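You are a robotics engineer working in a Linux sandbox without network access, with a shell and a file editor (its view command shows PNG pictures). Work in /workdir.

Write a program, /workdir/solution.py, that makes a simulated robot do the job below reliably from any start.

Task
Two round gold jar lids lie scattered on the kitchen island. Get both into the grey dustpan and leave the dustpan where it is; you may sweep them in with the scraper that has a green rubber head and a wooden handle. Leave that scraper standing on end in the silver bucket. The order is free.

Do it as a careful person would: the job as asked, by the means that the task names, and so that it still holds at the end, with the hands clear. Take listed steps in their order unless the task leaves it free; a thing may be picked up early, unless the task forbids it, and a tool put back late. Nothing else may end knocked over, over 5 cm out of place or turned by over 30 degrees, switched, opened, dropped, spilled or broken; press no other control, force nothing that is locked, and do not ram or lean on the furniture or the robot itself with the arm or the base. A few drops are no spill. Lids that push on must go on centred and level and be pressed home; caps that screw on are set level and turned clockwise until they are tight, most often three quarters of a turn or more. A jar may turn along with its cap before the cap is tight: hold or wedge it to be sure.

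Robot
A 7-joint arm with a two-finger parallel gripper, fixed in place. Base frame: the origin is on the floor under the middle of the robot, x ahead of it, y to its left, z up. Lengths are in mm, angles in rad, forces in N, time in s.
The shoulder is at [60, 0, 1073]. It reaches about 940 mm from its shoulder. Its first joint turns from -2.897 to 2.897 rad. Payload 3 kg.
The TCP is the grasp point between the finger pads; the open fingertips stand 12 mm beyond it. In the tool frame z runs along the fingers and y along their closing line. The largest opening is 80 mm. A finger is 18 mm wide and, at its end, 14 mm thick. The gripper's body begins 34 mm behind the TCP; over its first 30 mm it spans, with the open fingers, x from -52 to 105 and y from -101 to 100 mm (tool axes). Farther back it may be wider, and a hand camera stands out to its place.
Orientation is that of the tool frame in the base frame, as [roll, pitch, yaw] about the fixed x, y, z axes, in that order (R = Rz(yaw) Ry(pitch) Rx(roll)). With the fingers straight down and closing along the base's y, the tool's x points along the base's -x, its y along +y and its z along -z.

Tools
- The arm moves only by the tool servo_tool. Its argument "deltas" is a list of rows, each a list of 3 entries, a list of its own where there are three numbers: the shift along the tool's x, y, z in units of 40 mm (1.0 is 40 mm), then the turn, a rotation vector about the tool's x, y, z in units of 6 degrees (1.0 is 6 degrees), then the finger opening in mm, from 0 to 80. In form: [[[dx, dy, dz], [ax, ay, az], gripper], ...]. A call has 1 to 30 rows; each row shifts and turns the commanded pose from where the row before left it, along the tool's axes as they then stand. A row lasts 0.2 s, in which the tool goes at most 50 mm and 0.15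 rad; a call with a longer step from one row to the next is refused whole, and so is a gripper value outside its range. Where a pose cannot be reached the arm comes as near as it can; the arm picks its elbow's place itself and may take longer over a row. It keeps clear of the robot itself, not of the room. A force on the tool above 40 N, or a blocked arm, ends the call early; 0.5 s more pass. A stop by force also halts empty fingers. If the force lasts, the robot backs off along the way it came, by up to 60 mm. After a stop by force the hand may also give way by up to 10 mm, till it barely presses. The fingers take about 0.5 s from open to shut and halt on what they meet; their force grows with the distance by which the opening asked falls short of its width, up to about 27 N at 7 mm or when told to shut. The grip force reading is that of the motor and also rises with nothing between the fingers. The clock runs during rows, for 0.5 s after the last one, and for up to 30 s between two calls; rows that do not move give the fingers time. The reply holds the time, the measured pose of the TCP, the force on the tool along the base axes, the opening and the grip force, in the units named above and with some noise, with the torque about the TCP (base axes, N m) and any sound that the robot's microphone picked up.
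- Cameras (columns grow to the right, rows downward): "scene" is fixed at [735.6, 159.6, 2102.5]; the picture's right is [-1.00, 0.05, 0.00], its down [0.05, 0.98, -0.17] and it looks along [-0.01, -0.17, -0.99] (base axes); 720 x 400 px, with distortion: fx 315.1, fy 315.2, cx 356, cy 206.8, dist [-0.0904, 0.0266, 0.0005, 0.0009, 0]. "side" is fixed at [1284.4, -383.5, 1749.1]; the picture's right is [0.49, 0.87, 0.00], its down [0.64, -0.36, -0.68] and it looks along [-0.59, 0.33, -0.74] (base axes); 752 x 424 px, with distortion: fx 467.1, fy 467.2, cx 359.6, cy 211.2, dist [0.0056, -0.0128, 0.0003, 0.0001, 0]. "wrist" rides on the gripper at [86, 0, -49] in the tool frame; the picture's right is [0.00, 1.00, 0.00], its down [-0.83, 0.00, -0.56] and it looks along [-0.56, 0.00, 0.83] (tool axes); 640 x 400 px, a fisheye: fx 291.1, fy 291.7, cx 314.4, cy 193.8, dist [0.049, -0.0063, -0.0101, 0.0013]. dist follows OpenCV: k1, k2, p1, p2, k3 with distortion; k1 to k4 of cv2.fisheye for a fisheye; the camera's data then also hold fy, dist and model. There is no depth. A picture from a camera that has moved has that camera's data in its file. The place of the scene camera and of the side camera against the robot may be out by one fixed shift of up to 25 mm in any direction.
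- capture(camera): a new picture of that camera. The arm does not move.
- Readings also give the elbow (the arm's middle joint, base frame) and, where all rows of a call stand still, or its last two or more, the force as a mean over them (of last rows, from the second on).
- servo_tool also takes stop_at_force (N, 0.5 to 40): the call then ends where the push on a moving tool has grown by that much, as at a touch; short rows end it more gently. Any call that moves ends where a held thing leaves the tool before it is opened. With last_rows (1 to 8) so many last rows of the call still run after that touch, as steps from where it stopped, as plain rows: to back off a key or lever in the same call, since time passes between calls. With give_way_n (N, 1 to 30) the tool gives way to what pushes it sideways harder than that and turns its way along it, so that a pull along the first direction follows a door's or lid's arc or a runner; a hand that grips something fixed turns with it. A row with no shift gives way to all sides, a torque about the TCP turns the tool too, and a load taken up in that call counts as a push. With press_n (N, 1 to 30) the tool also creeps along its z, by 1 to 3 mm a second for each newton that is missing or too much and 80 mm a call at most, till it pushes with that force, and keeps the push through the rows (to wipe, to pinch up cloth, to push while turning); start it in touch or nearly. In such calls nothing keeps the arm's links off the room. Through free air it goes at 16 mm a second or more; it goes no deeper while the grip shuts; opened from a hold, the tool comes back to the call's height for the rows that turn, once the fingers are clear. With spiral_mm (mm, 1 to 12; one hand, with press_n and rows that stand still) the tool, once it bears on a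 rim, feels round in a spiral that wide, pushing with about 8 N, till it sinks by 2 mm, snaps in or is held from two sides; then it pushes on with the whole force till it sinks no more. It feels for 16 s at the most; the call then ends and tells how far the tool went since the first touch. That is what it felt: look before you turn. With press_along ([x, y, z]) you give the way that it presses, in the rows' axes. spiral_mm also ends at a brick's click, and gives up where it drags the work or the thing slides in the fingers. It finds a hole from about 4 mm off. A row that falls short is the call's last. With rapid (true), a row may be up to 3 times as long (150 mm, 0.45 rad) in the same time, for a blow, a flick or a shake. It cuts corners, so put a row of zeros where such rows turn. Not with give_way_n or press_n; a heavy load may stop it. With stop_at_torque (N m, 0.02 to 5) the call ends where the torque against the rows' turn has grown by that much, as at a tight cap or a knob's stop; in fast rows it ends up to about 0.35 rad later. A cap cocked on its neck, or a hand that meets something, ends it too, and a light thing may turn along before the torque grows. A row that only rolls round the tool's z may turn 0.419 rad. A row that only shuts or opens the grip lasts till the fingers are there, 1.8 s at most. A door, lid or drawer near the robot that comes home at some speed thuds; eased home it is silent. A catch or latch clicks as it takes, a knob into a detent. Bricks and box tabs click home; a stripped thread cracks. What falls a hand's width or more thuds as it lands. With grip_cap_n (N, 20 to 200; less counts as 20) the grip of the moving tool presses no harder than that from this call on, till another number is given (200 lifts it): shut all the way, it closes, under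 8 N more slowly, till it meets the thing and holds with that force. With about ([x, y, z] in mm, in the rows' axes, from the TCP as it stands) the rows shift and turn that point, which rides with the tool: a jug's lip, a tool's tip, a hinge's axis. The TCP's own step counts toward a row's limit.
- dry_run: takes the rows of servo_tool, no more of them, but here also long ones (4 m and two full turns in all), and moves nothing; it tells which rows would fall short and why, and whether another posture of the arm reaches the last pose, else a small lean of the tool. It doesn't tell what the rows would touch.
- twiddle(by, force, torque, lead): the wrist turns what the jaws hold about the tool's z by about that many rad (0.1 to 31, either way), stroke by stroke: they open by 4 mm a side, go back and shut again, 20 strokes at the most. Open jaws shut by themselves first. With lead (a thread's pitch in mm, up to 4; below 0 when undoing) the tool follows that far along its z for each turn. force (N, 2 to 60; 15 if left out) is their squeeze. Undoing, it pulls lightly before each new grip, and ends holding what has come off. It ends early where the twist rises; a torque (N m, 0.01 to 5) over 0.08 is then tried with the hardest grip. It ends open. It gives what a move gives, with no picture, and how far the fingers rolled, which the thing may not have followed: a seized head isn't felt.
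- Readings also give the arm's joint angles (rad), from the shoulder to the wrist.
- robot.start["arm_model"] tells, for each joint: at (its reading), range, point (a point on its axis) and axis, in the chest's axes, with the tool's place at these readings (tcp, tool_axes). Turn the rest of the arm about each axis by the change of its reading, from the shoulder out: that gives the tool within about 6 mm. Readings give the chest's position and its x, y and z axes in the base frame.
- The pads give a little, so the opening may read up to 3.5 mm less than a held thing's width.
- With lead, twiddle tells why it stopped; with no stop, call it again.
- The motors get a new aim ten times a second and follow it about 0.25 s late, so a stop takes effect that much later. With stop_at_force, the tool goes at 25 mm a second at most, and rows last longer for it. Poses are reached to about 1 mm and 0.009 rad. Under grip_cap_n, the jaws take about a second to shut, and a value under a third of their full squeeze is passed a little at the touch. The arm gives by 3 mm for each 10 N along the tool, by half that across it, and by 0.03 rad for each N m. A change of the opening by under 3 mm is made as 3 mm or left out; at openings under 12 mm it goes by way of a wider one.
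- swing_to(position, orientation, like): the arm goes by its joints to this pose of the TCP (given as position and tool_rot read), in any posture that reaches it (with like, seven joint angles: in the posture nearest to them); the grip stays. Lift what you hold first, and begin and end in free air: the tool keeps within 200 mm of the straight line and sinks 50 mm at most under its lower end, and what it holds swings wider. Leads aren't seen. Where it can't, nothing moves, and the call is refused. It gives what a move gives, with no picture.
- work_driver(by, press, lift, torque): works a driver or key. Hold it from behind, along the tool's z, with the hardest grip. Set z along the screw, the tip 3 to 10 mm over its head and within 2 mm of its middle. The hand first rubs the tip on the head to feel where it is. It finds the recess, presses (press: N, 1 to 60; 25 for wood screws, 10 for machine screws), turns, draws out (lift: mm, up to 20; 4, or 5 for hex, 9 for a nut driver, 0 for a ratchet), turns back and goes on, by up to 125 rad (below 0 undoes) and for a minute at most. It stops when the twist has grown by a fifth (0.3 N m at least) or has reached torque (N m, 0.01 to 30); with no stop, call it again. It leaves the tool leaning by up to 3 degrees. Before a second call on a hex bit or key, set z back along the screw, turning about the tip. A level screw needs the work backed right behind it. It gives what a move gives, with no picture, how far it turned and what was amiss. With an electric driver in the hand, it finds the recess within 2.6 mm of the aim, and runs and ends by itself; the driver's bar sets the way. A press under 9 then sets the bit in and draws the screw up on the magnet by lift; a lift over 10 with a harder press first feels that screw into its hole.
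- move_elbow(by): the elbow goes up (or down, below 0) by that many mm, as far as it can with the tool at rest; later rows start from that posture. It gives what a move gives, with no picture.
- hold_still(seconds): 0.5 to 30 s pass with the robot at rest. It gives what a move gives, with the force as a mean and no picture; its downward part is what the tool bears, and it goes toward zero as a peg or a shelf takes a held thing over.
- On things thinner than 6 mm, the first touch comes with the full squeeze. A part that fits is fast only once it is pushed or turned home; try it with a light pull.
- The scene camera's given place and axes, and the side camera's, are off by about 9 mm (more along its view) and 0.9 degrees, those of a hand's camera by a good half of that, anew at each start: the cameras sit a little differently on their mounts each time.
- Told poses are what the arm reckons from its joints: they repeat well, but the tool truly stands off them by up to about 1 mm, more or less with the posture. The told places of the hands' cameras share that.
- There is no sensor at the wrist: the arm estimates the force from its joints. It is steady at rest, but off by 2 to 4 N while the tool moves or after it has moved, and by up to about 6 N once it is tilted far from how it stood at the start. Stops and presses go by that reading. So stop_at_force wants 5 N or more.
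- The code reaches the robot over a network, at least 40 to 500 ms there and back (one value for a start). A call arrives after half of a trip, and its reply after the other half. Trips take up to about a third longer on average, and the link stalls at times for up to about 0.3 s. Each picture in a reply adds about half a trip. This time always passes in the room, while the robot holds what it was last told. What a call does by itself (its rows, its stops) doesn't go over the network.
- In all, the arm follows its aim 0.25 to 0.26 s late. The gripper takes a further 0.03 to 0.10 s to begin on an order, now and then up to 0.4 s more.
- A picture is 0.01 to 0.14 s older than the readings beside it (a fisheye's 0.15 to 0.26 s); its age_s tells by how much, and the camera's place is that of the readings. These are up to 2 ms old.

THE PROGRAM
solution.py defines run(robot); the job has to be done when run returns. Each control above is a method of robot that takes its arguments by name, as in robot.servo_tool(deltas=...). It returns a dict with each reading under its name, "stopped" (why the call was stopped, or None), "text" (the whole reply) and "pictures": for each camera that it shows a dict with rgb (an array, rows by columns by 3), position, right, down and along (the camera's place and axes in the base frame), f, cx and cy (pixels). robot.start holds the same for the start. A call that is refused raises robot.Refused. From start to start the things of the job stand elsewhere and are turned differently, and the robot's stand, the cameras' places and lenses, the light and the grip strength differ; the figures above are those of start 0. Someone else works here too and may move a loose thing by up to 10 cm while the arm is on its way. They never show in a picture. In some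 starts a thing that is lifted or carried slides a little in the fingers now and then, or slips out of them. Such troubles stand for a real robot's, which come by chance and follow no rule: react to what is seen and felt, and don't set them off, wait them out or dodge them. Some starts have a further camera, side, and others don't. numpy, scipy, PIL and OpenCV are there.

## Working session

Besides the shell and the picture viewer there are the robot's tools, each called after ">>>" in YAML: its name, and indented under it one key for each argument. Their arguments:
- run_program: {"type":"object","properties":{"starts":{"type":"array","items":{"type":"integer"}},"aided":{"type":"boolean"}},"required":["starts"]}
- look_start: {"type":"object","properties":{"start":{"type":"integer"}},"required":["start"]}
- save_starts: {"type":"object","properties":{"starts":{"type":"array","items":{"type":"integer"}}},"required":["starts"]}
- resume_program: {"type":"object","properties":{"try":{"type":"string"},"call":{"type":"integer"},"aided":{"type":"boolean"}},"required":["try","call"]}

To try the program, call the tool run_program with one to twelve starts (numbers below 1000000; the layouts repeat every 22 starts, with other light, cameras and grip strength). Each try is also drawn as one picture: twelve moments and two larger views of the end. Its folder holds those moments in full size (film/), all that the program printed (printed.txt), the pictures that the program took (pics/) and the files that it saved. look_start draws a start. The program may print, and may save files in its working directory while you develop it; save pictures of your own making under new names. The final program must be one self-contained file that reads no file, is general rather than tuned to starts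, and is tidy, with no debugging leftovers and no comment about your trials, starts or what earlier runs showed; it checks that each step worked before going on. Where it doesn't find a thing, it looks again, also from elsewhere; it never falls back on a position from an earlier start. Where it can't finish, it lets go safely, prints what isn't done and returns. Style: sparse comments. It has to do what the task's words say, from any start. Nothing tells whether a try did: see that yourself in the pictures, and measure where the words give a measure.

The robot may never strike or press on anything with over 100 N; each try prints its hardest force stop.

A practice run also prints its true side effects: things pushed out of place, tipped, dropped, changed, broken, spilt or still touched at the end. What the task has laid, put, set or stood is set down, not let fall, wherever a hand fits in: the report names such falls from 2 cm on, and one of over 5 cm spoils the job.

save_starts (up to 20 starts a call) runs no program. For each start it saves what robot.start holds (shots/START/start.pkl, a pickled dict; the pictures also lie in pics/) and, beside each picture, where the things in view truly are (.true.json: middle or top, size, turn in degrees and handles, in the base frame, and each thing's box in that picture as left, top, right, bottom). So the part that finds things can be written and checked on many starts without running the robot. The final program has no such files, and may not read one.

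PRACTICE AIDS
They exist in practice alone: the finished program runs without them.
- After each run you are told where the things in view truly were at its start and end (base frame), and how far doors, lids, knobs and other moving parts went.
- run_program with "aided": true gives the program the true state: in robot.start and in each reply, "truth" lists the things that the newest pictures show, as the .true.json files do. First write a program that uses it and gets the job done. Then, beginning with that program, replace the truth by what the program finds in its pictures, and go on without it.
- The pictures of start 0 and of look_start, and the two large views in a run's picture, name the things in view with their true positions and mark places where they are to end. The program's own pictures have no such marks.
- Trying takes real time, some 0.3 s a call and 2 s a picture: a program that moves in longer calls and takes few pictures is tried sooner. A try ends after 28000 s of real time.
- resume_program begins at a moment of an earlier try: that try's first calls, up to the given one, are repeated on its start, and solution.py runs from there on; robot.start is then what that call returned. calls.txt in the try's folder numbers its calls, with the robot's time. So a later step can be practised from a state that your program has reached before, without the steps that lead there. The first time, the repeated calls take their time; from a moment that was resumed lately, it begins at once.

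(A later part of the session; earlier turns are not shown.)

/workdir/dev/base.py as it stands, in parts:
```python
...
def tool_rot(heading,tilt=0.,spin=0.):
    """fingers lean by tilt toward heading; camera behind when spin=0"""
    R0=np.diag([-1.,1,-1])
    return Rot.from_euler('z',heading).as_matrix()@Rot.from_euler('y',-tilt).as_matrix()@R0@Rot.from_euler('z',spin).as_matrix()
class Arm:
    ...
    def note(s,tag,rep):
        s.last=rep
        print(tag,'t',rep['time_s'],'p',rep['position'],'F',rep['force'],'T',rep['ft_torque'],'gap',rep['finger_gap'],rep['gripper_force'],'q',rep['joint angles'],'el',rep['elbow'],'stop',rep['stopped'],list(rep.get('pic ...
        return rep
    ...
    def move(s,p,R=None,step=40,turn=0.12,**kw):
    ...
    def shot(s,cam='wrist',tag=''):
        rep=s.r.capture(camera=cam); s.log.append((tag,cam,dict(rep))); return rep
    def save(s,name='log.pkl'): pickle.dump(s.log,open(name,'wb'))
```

View /workdir/dev/m1.png

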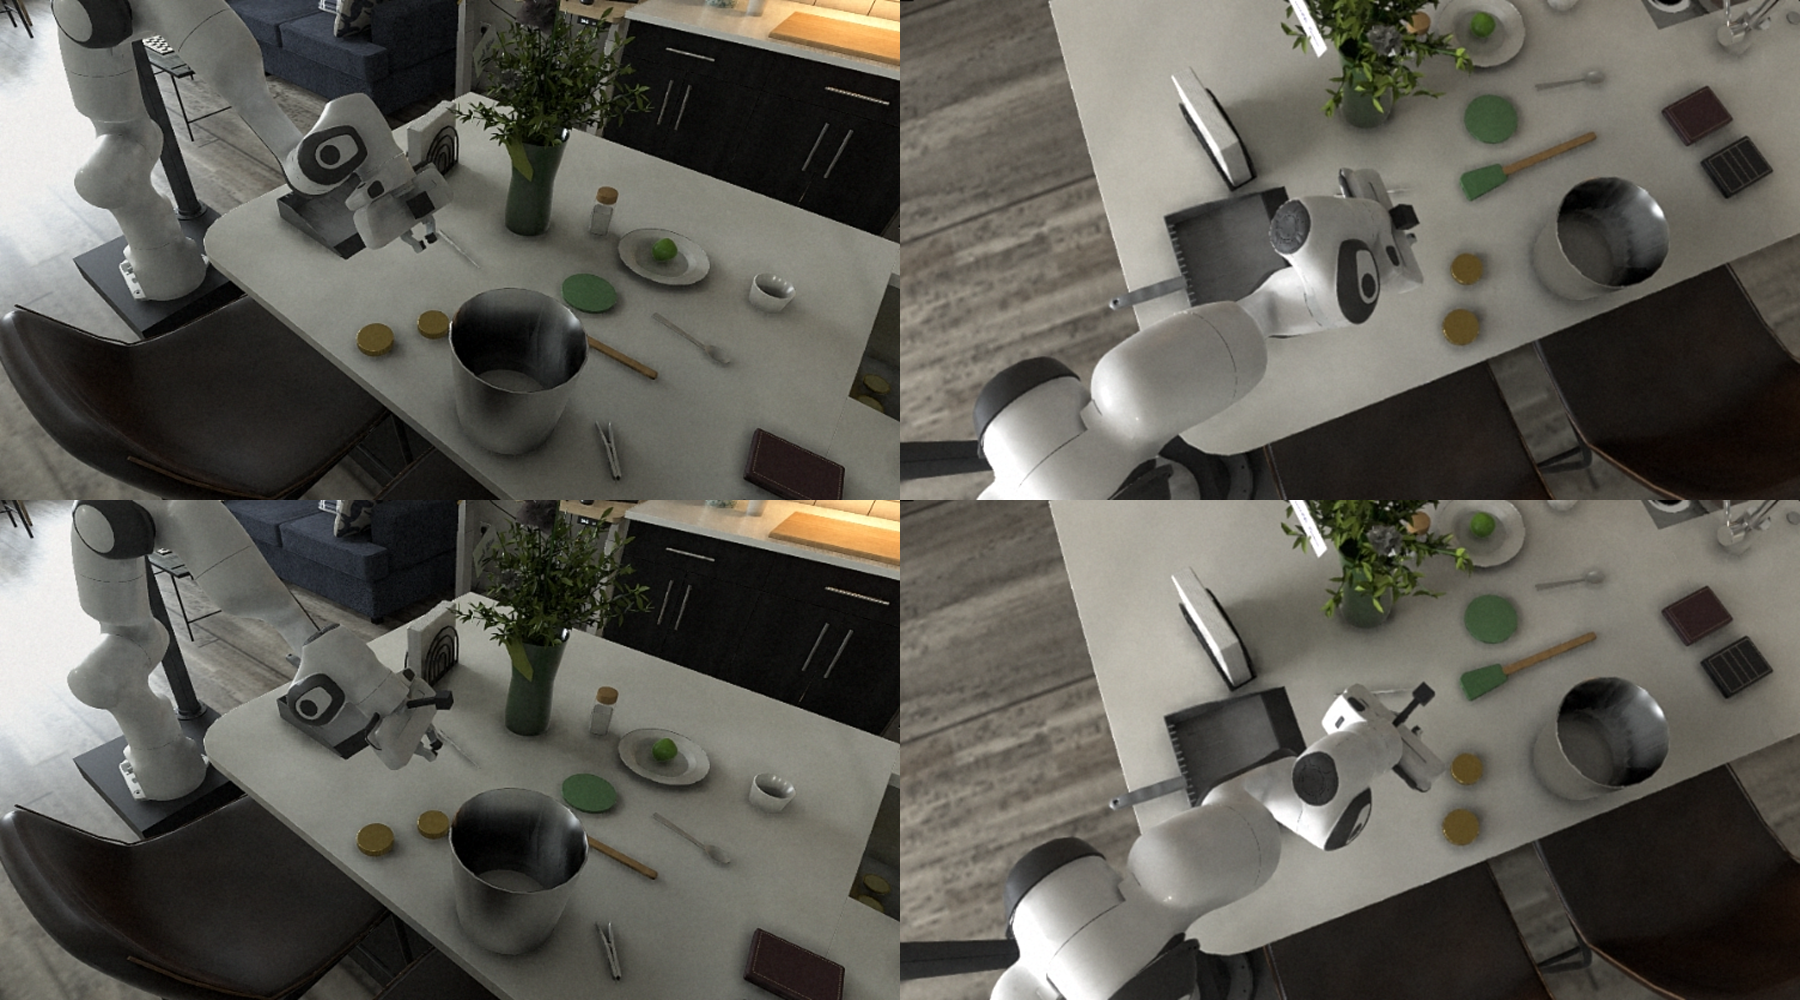

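```bash
cd /workdir; cat > dev/cam.py <<'E'
import numpy as np, cv2
from scipy.spatial.transform import Rotation as Rot
np.set_printoptions(suppress=True,precision=2,linewidth=200)
class View:
    def __init__(s,pic):
        s.pic=pic; s.rgb=pic['rgb']; s.pos=np.array(pic['position'],float)
        A=np.array([pic['right'],pic['down'],pic['along']],float)
        u,_,vt=np.linalg.svd(A); s.A=u@vt
        s.K=np.array([[pic['f'],0,pic['cx']],[0,pic.get('fy',pic['f']),pic['cy']],[0,0,1.]])
        s.D=np.array(pic['dist'],float); s.fish=pic['model']=='fisheye'
    def adj(s,x):
        v=View(s.pic); v.pos=s.pos+s.A.T@x[:3]; v.A=Rot.from_rotvec(x[3:]).as_matrix().T@s.A; return v
    def proj(s,P):
        P=np.asarray(P,float); c=(P-s.pos)@s.A.T; x,y,z=c[...,0],c[...,1],c[...,2]
        if s.fish:
            r=np.hypot(x,y)+1e-9; t=np.arctan2(r,z); k=s.D
            d=t*(1+t**2*(k[0]+t**2*(k[1]+t**2*(k[2]+t**2*k[3]))))/r; a,b=x*d,y*d
        else:
            k1,k2,p1,p2,k3=s.D; x,y=x/z,y/z; r=x*x+y*y; d=1+r*(k1+r*(k2+r*k3))
            a=x*d+2*p1*x*y+p2*(r+2*x*x); b=y*d+p1*(r+2*y*y)+2*p2*x*y
        return np.stack([a*s.K[0,0]+s.K[0,2],b*s.K[1,1]+s.K[1,2]],-1)
    def ray(s,uv):
        uv=np.asarray(uv,float).reshape(-1,1,2)
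        n=(cv2.fisheye.undistortPoints(uv,s.K,s.D) if s.fish else cv2.undistortPoints(uv,s.K,s.D)).reshape(-1,2)
        return np.c_[n,np.ones(len(n))]@s.A
    def onz(s,uv,z):
        d=s.ray(uv); return s.pos+d*((z-s.pos[2])/d[:,2:3])
    def top(s,x0,x1,y0,y1,z,res=1.):
        X,Y=np.meshgrid(np.arange(x0,x1,res),np.arange(y0,y1,res))
        uv=s.proj(np.stack([X,Y,np.full_like(X,z)],-1)).astype(np.float32)
        return cv2.remap(s.rgb,uv[...,0],uv[...,1],cv2.INTER_LINEAR)
E
cat > dev/cal1.py <<'E'
import sys; sys.path.insert(0,'dev')
from cam import *
import pickle
from scipy.optimize import least_squares
L=pickle.load(open('runs/003_start1/log.pkl','rb'))
W=[View(r['pictures']['wrist']) for t,c,r in L if c=='wrist']
obs=[]
for k in (0,1,2,3,4,7,8,14):
    v=W[k]; hsv=cv2.cvtColor(cv2.GaussianBlur(v.rgb,(0,0),0.6),cv2.COLOR_RGB2HSV)
    m=((hsv[...,0]>12)&(hsv[...,0]<35)&(hsv[...,1]>85)&(hsv[...,2]>25)).astype(np.uint8)
    m=cv2.morphologyEx(m,cv2.MORPH_CLOSE,np.ones((3,3)))
    for c in cv2.findContours(m,cv2.RETR_EXTERNAL,cv2.CHAIN_APPROX_NONE)[0]:
        if cv2.contourArea(c)<300: continue
        c=c[:,0]; P=v.onz(c,922.5)[:,:2].astype(np.float32); M=cv2.moments(P); ce=np.array([M['m10'],M['m01']])/M['m00']
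        sol=cv2.contourArea(P)/cv2.contourArea(cv2.convexHull(P))
        for T in ([670,140],[720,230]):
            if np.linalg.norm(ce-T)<25: 
                print(k,T,ce-T,round(np.sqrt(M['m00']/np.pi)*2,1),round(sol,3))
                if sol>0.96 and c.min()>1 and k!=14: obs.append((k,c,np.array(T)))
def res(x):
    o=[]
    for k,c,T in obs:
        v=W[k].adj(x); P=v.onz(c,922.5)[:,:2].astype(np.float64)
        a=P; b=np.roll(P,-1,0); cr=a[:,0]*b[:,1]-a[:,1]*b[:,0]; ce=((a+b)*cr[:,None]).sum(0)/(3*cr.sum())
        o+=list(ce-T)
    return np.r_[o,x[:3]/30,x[3:]/0.05]
r=least_squares(res,np.zeros(6),x_scale=[1,1,1,.003,.003,.003]); print(r.x[:3],np.degrees(r.x[3:]),res(r.x))
np.save('dev/cal1.npy',r.x)
E
python3 dev/cal1.py
```

```text
0 [720, 230] [-4.9  -4.45] 55.9 0.98
0 [670, 140] [-3.42 -1.55] 62.2 0.977
1 [720, 230] [-12.01  -0.2 ] 57.5 0.979
1 [670, 140] [-6.6   7.91] 58.1 0.903
2 [670, 140] [-7.69 -2.54] 65.1 0.979
3 [720, 230] [-2.43 -1.5 ] 55.7 0.978
3 [670, 140] [-0.12  1.61] 61.2 0.987
4 [720, 230] [ 4.95 -0.86] 54.2 0.978
7 [720, 230] [0.34 6.72] 60.5 0.988
7 [670, 140] [ 6.62 18.41] 58.7 0.967
8 [720, 230] [-5.7  -9.43] 53.0 0.878
8 [670, 140] [1.25 1.01] 61.5 0.989
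14 [720, 230] [ -3.24 -15.61] 47.7 0.976
14 [670, 140] [-1.8   1.62] 63.4 0.989
[ -3.75  -2.37 -10.6 ] [-0.6   0.84 -0.25] [ 0.27 -0.21  0.31 -0.2   0.19  1.09 -0.37 -1.12 -0.55  0.48  0.35  0.14  0.23 -0.19 -0.25  0.01  0.87 -0.36 -0.13 -0.08 -0.35 -0.21  0.29 -0.09]
```

```bash
cd /workdir; python3 - <<'E'
import pickle,cv2,numpy as np
ims=[]
for i in (0,1,4,9,13,17,19,23):
    im=pickle.load(open(f'shots/{i}/start.pkl','rb'))['pictures']['wrist']['rgb'][240:400,80:560,::-1]
    im=cv2.resize(im,None,fx=2,fy=2,interpolation=cv2.INTER_CUBIC); cv2.putText(im,str(i),(5,22),0,0.7,(0,255,255),2); ims.append(im)
cv2.imwrite('dev/m1.png',np.vstack([np.hstack(ims[k:k+2]) for k in (0,2,4,6)]))
E
```

```text
(no output)
```

View /workdir/dev/m1.png

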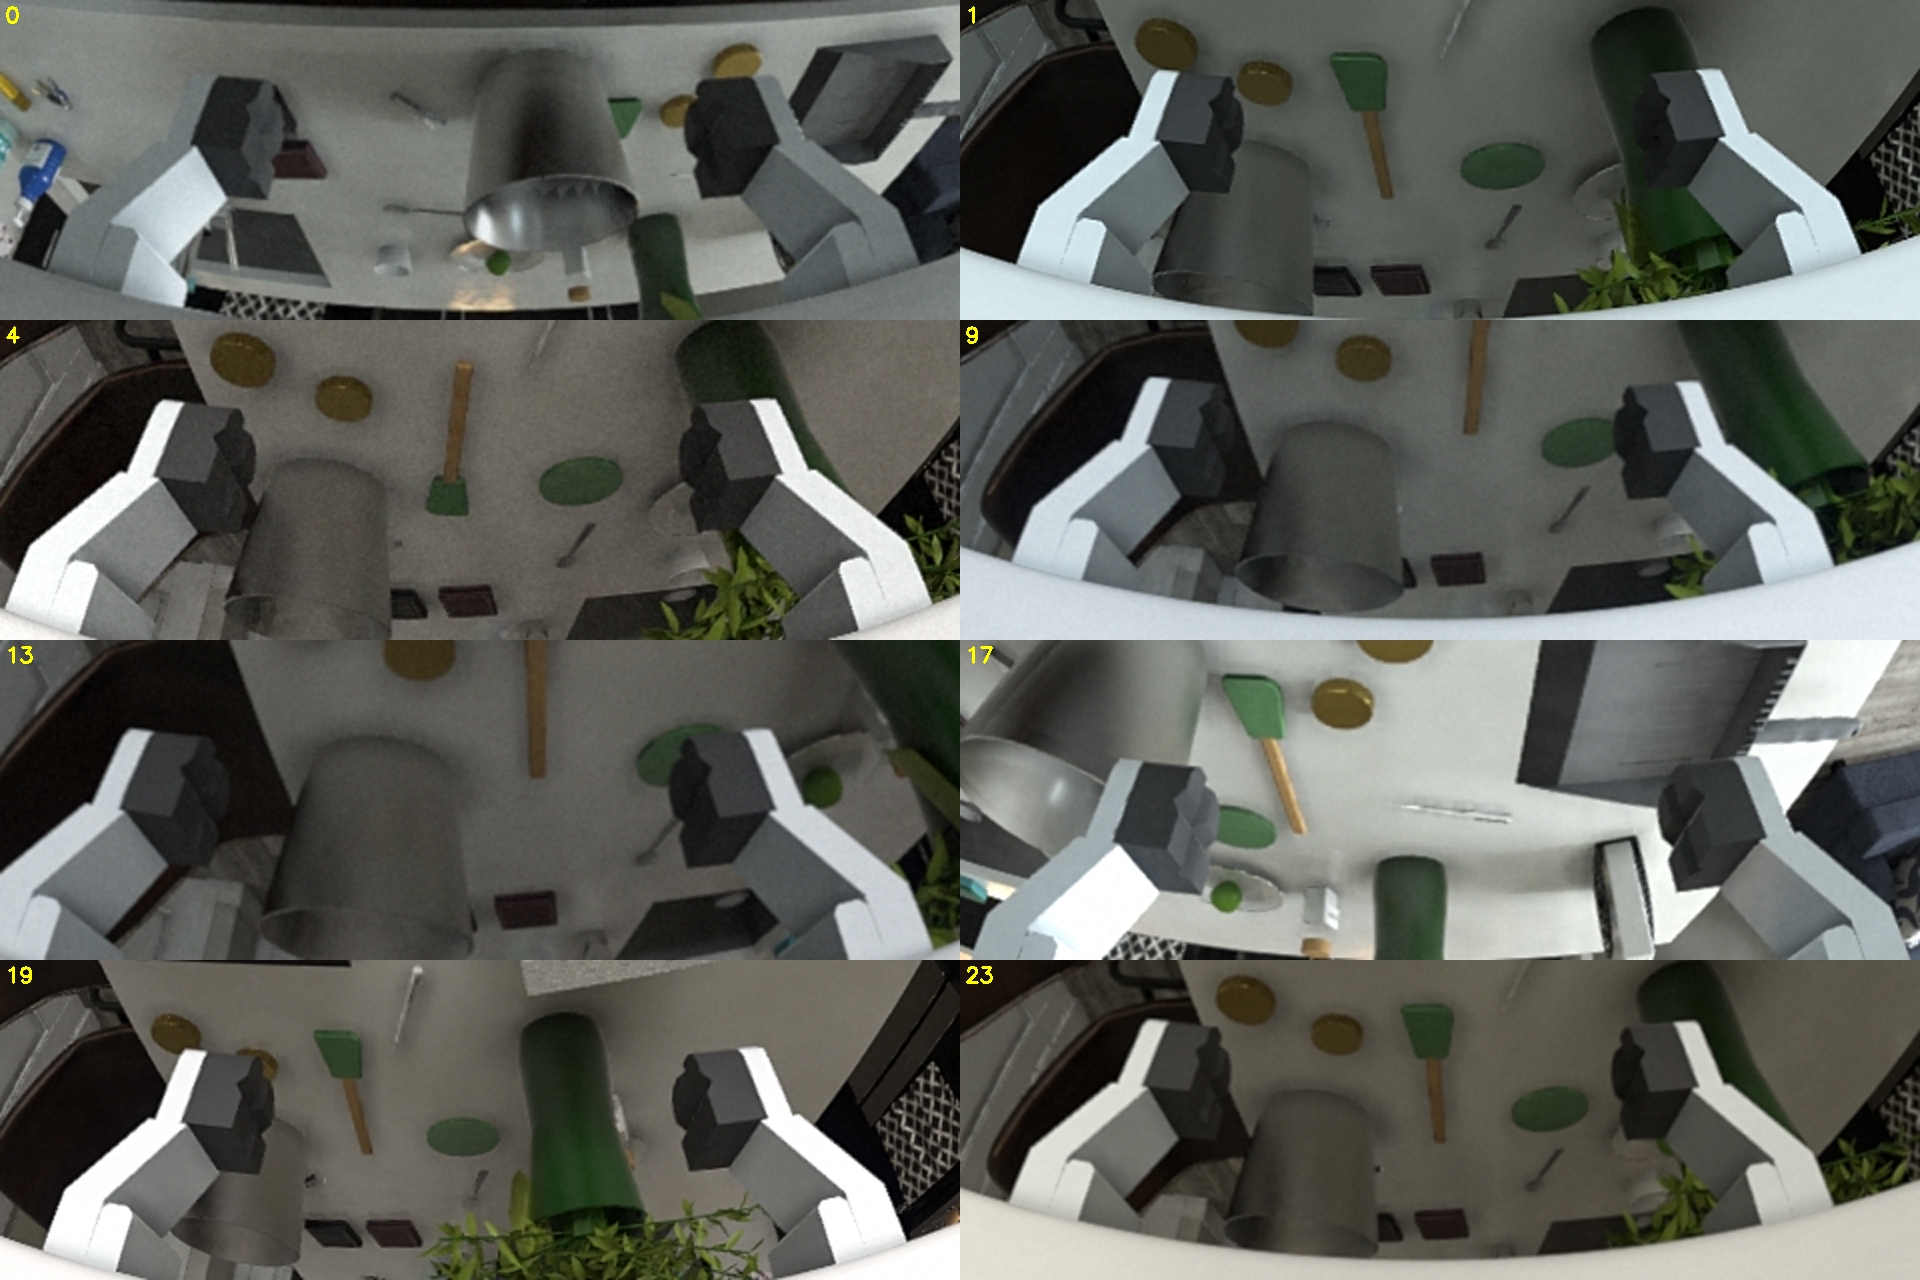

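```bash
cd /workdir; cat > dev/kin.py <<'E'
class Chain:
    def __init__(self, start):
        model = start["arm_model"]
        axes, origin = np.array(start["chest axes"]), np.array(start["chest position"])
        self.at, self.range = np.array(model["at"]), np.array(model["range"])
        self.points = origin + np.array(model["point"] + [model["tcp"]]) @ axes
        self.axes = np.array(model["axis"]) @ axes
        self.axes /= np.linalg.norm(self.axes, axis=1, keepdims=True)
        self.tool = Rot.from_matrix((np.array(model["tool_axes"]) @ axes).T).as_matrix()
        self.shoulder = self.points[0]

    def forward(self, q):
        R, t = np.tile(np.eye(3), (len(q), 1, 1)), np.zeros((len(q), 3))
        points, axes = [], []
        for j in range(7):
            points.append(R @ self.points[j] + t)
            axes.append(R @ self.axes[j])
            R = R @ Rot.from_rotvec(np.outer(q[:, j] - self.at[j], self.axes[j])).as_matrix()
            t = points[j] - R @ self.points[j]
        return R @ self.points[7] + t, R @ self.tool, np.stack(points, 1), np.stack(axes, 1)

    def solve(self, p, R, q, steps=25, tidy=0.):
        q = np.array(np.broadcast_to(q, (len(p), 7)))
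        for k in range(steps):
            tcp, now, points, axes = self.forward(q)
            err = np.c_[(p - tcp) / 400, Rot.from_matrix(R @ now.transpose(0, 2, 1)).as_rotvec()]
            J = np.concatenate([np.cross(axes, tcp[:, None] - points) / 400, axes], 2)
            pull = np.zeros_like(q)
            if k < steps - 6: pull[:,2] = -tidy * q[:,2]
            rest = err - np.einsum("nji,nj->ni", J, pull)
            step = pull + (J @ np.linalg.solve(J.transpose(0, 2, 1) @ J + 1e-3 * np.eye(6), rest[..., None]))[..., 0]
            step *= np.minimum(1, 0.5 / (np.abs(step).max(1, keepdims=True) + 1e-9))
            q = np.clip(q + step, self.range[:, 0], self.range[:, 1])
        return q, np.linalg.norm(err, axis=1) < 0.002
E
cat dev/base.py dev/kin.py > solution.py; cat >> solution.py <<'E'
def run(robot):
    a=Arm(robot); ch=Chain(robot.start)
    T={t['name']:t for t in robot.start['truth']}
    salsa=np.array(T['salsa jar lid']['centre']); yaw=np.radians(T['salsa jar lid']['yaw']+90)
    Rz=Rot.from_euler('z',yaw).as_matrix()
    isl=lambda x,y,z: np.r_[(salsa+Rz@np.array([x-670,y-140,0]))[:2],z]
    def swing(p,R,spin=0):
        az=np.arctan2(p[1],p[0]-60)
        q,ok=ch.solve(p[None],R[None],np.array([az,0.3,0,1.7,0,1.0,spin]),tidy=0.5)
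        t=a.last['time_s']; q0=np.array(a.last['joint angles'])
        try: rep=robot.swing_to(position=list(map(float,p)),orientation=Rot.from_matrix(R).as_euler('xyz').tolist(),like=q[0].tolist())
        except robot.Refused as e: print('refused',e); return
        a.note('swing',rep); a.ap,a.aR=p,R
        print('   ',ok,'dq',q[0]-rep['joint angles'],'err',a.p-p,np.degrees(Rot.from_matrix(a.R@R.T).as_rotvec()),'dt',rep['time_s']-t,'span',np.abs(q[0]-q0).max())
    def look(target,dist,dh,tilt,spin=0):
        h=np.arctan2(target[1],target[0]-60)+dh
        R=tool_rot(h,tilt,spin); cam=target-dist*(R@np.array([-0.45,0,0.893]))
        p=cam-R@np.array([86,0,-49.]); swing(p,R,spin); time.sleep(0.4); a.shot()
    pan=np.array(T['dustpan']['centre'])*[1,1,0]+[0,0,915]; lids=isl(700,190,915); bucket=isl(910,180,1050); scr=np.array(T['bowl scraper']['centre'])
    far=np.hypot(pan[0]-60,pan[1])>600
    a.move(a.p*[1,1,0]+[0,0,1280])
    look(pan,430,0,0 if far else -0.4); a.shot('scene')
    look(lids,480,0,0); a.shot('scene')
    if 'side' in robot.start['pictures']: a.shot('side')
    look(bucket,380,0,0.1); a.shot('scene')
    look(scr,470,0.35,0.1)
    look(lids,400,-0.5,0)
    look(lids,300,0.7,-0.2)
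    look(lids,250,0,-0.1)
    look(lids,330,0,0.45,-np.pi/2); a.shot('scene')
    if 'side' in robot.start['pictures']: a.shot('side')
    look(lids,330,0,0.6,-np.pi); a.shot('scene')
    if 'side' in robot.start['pictures']: a.shot('side')
    a.save()
E
```

```text
(no output)
```

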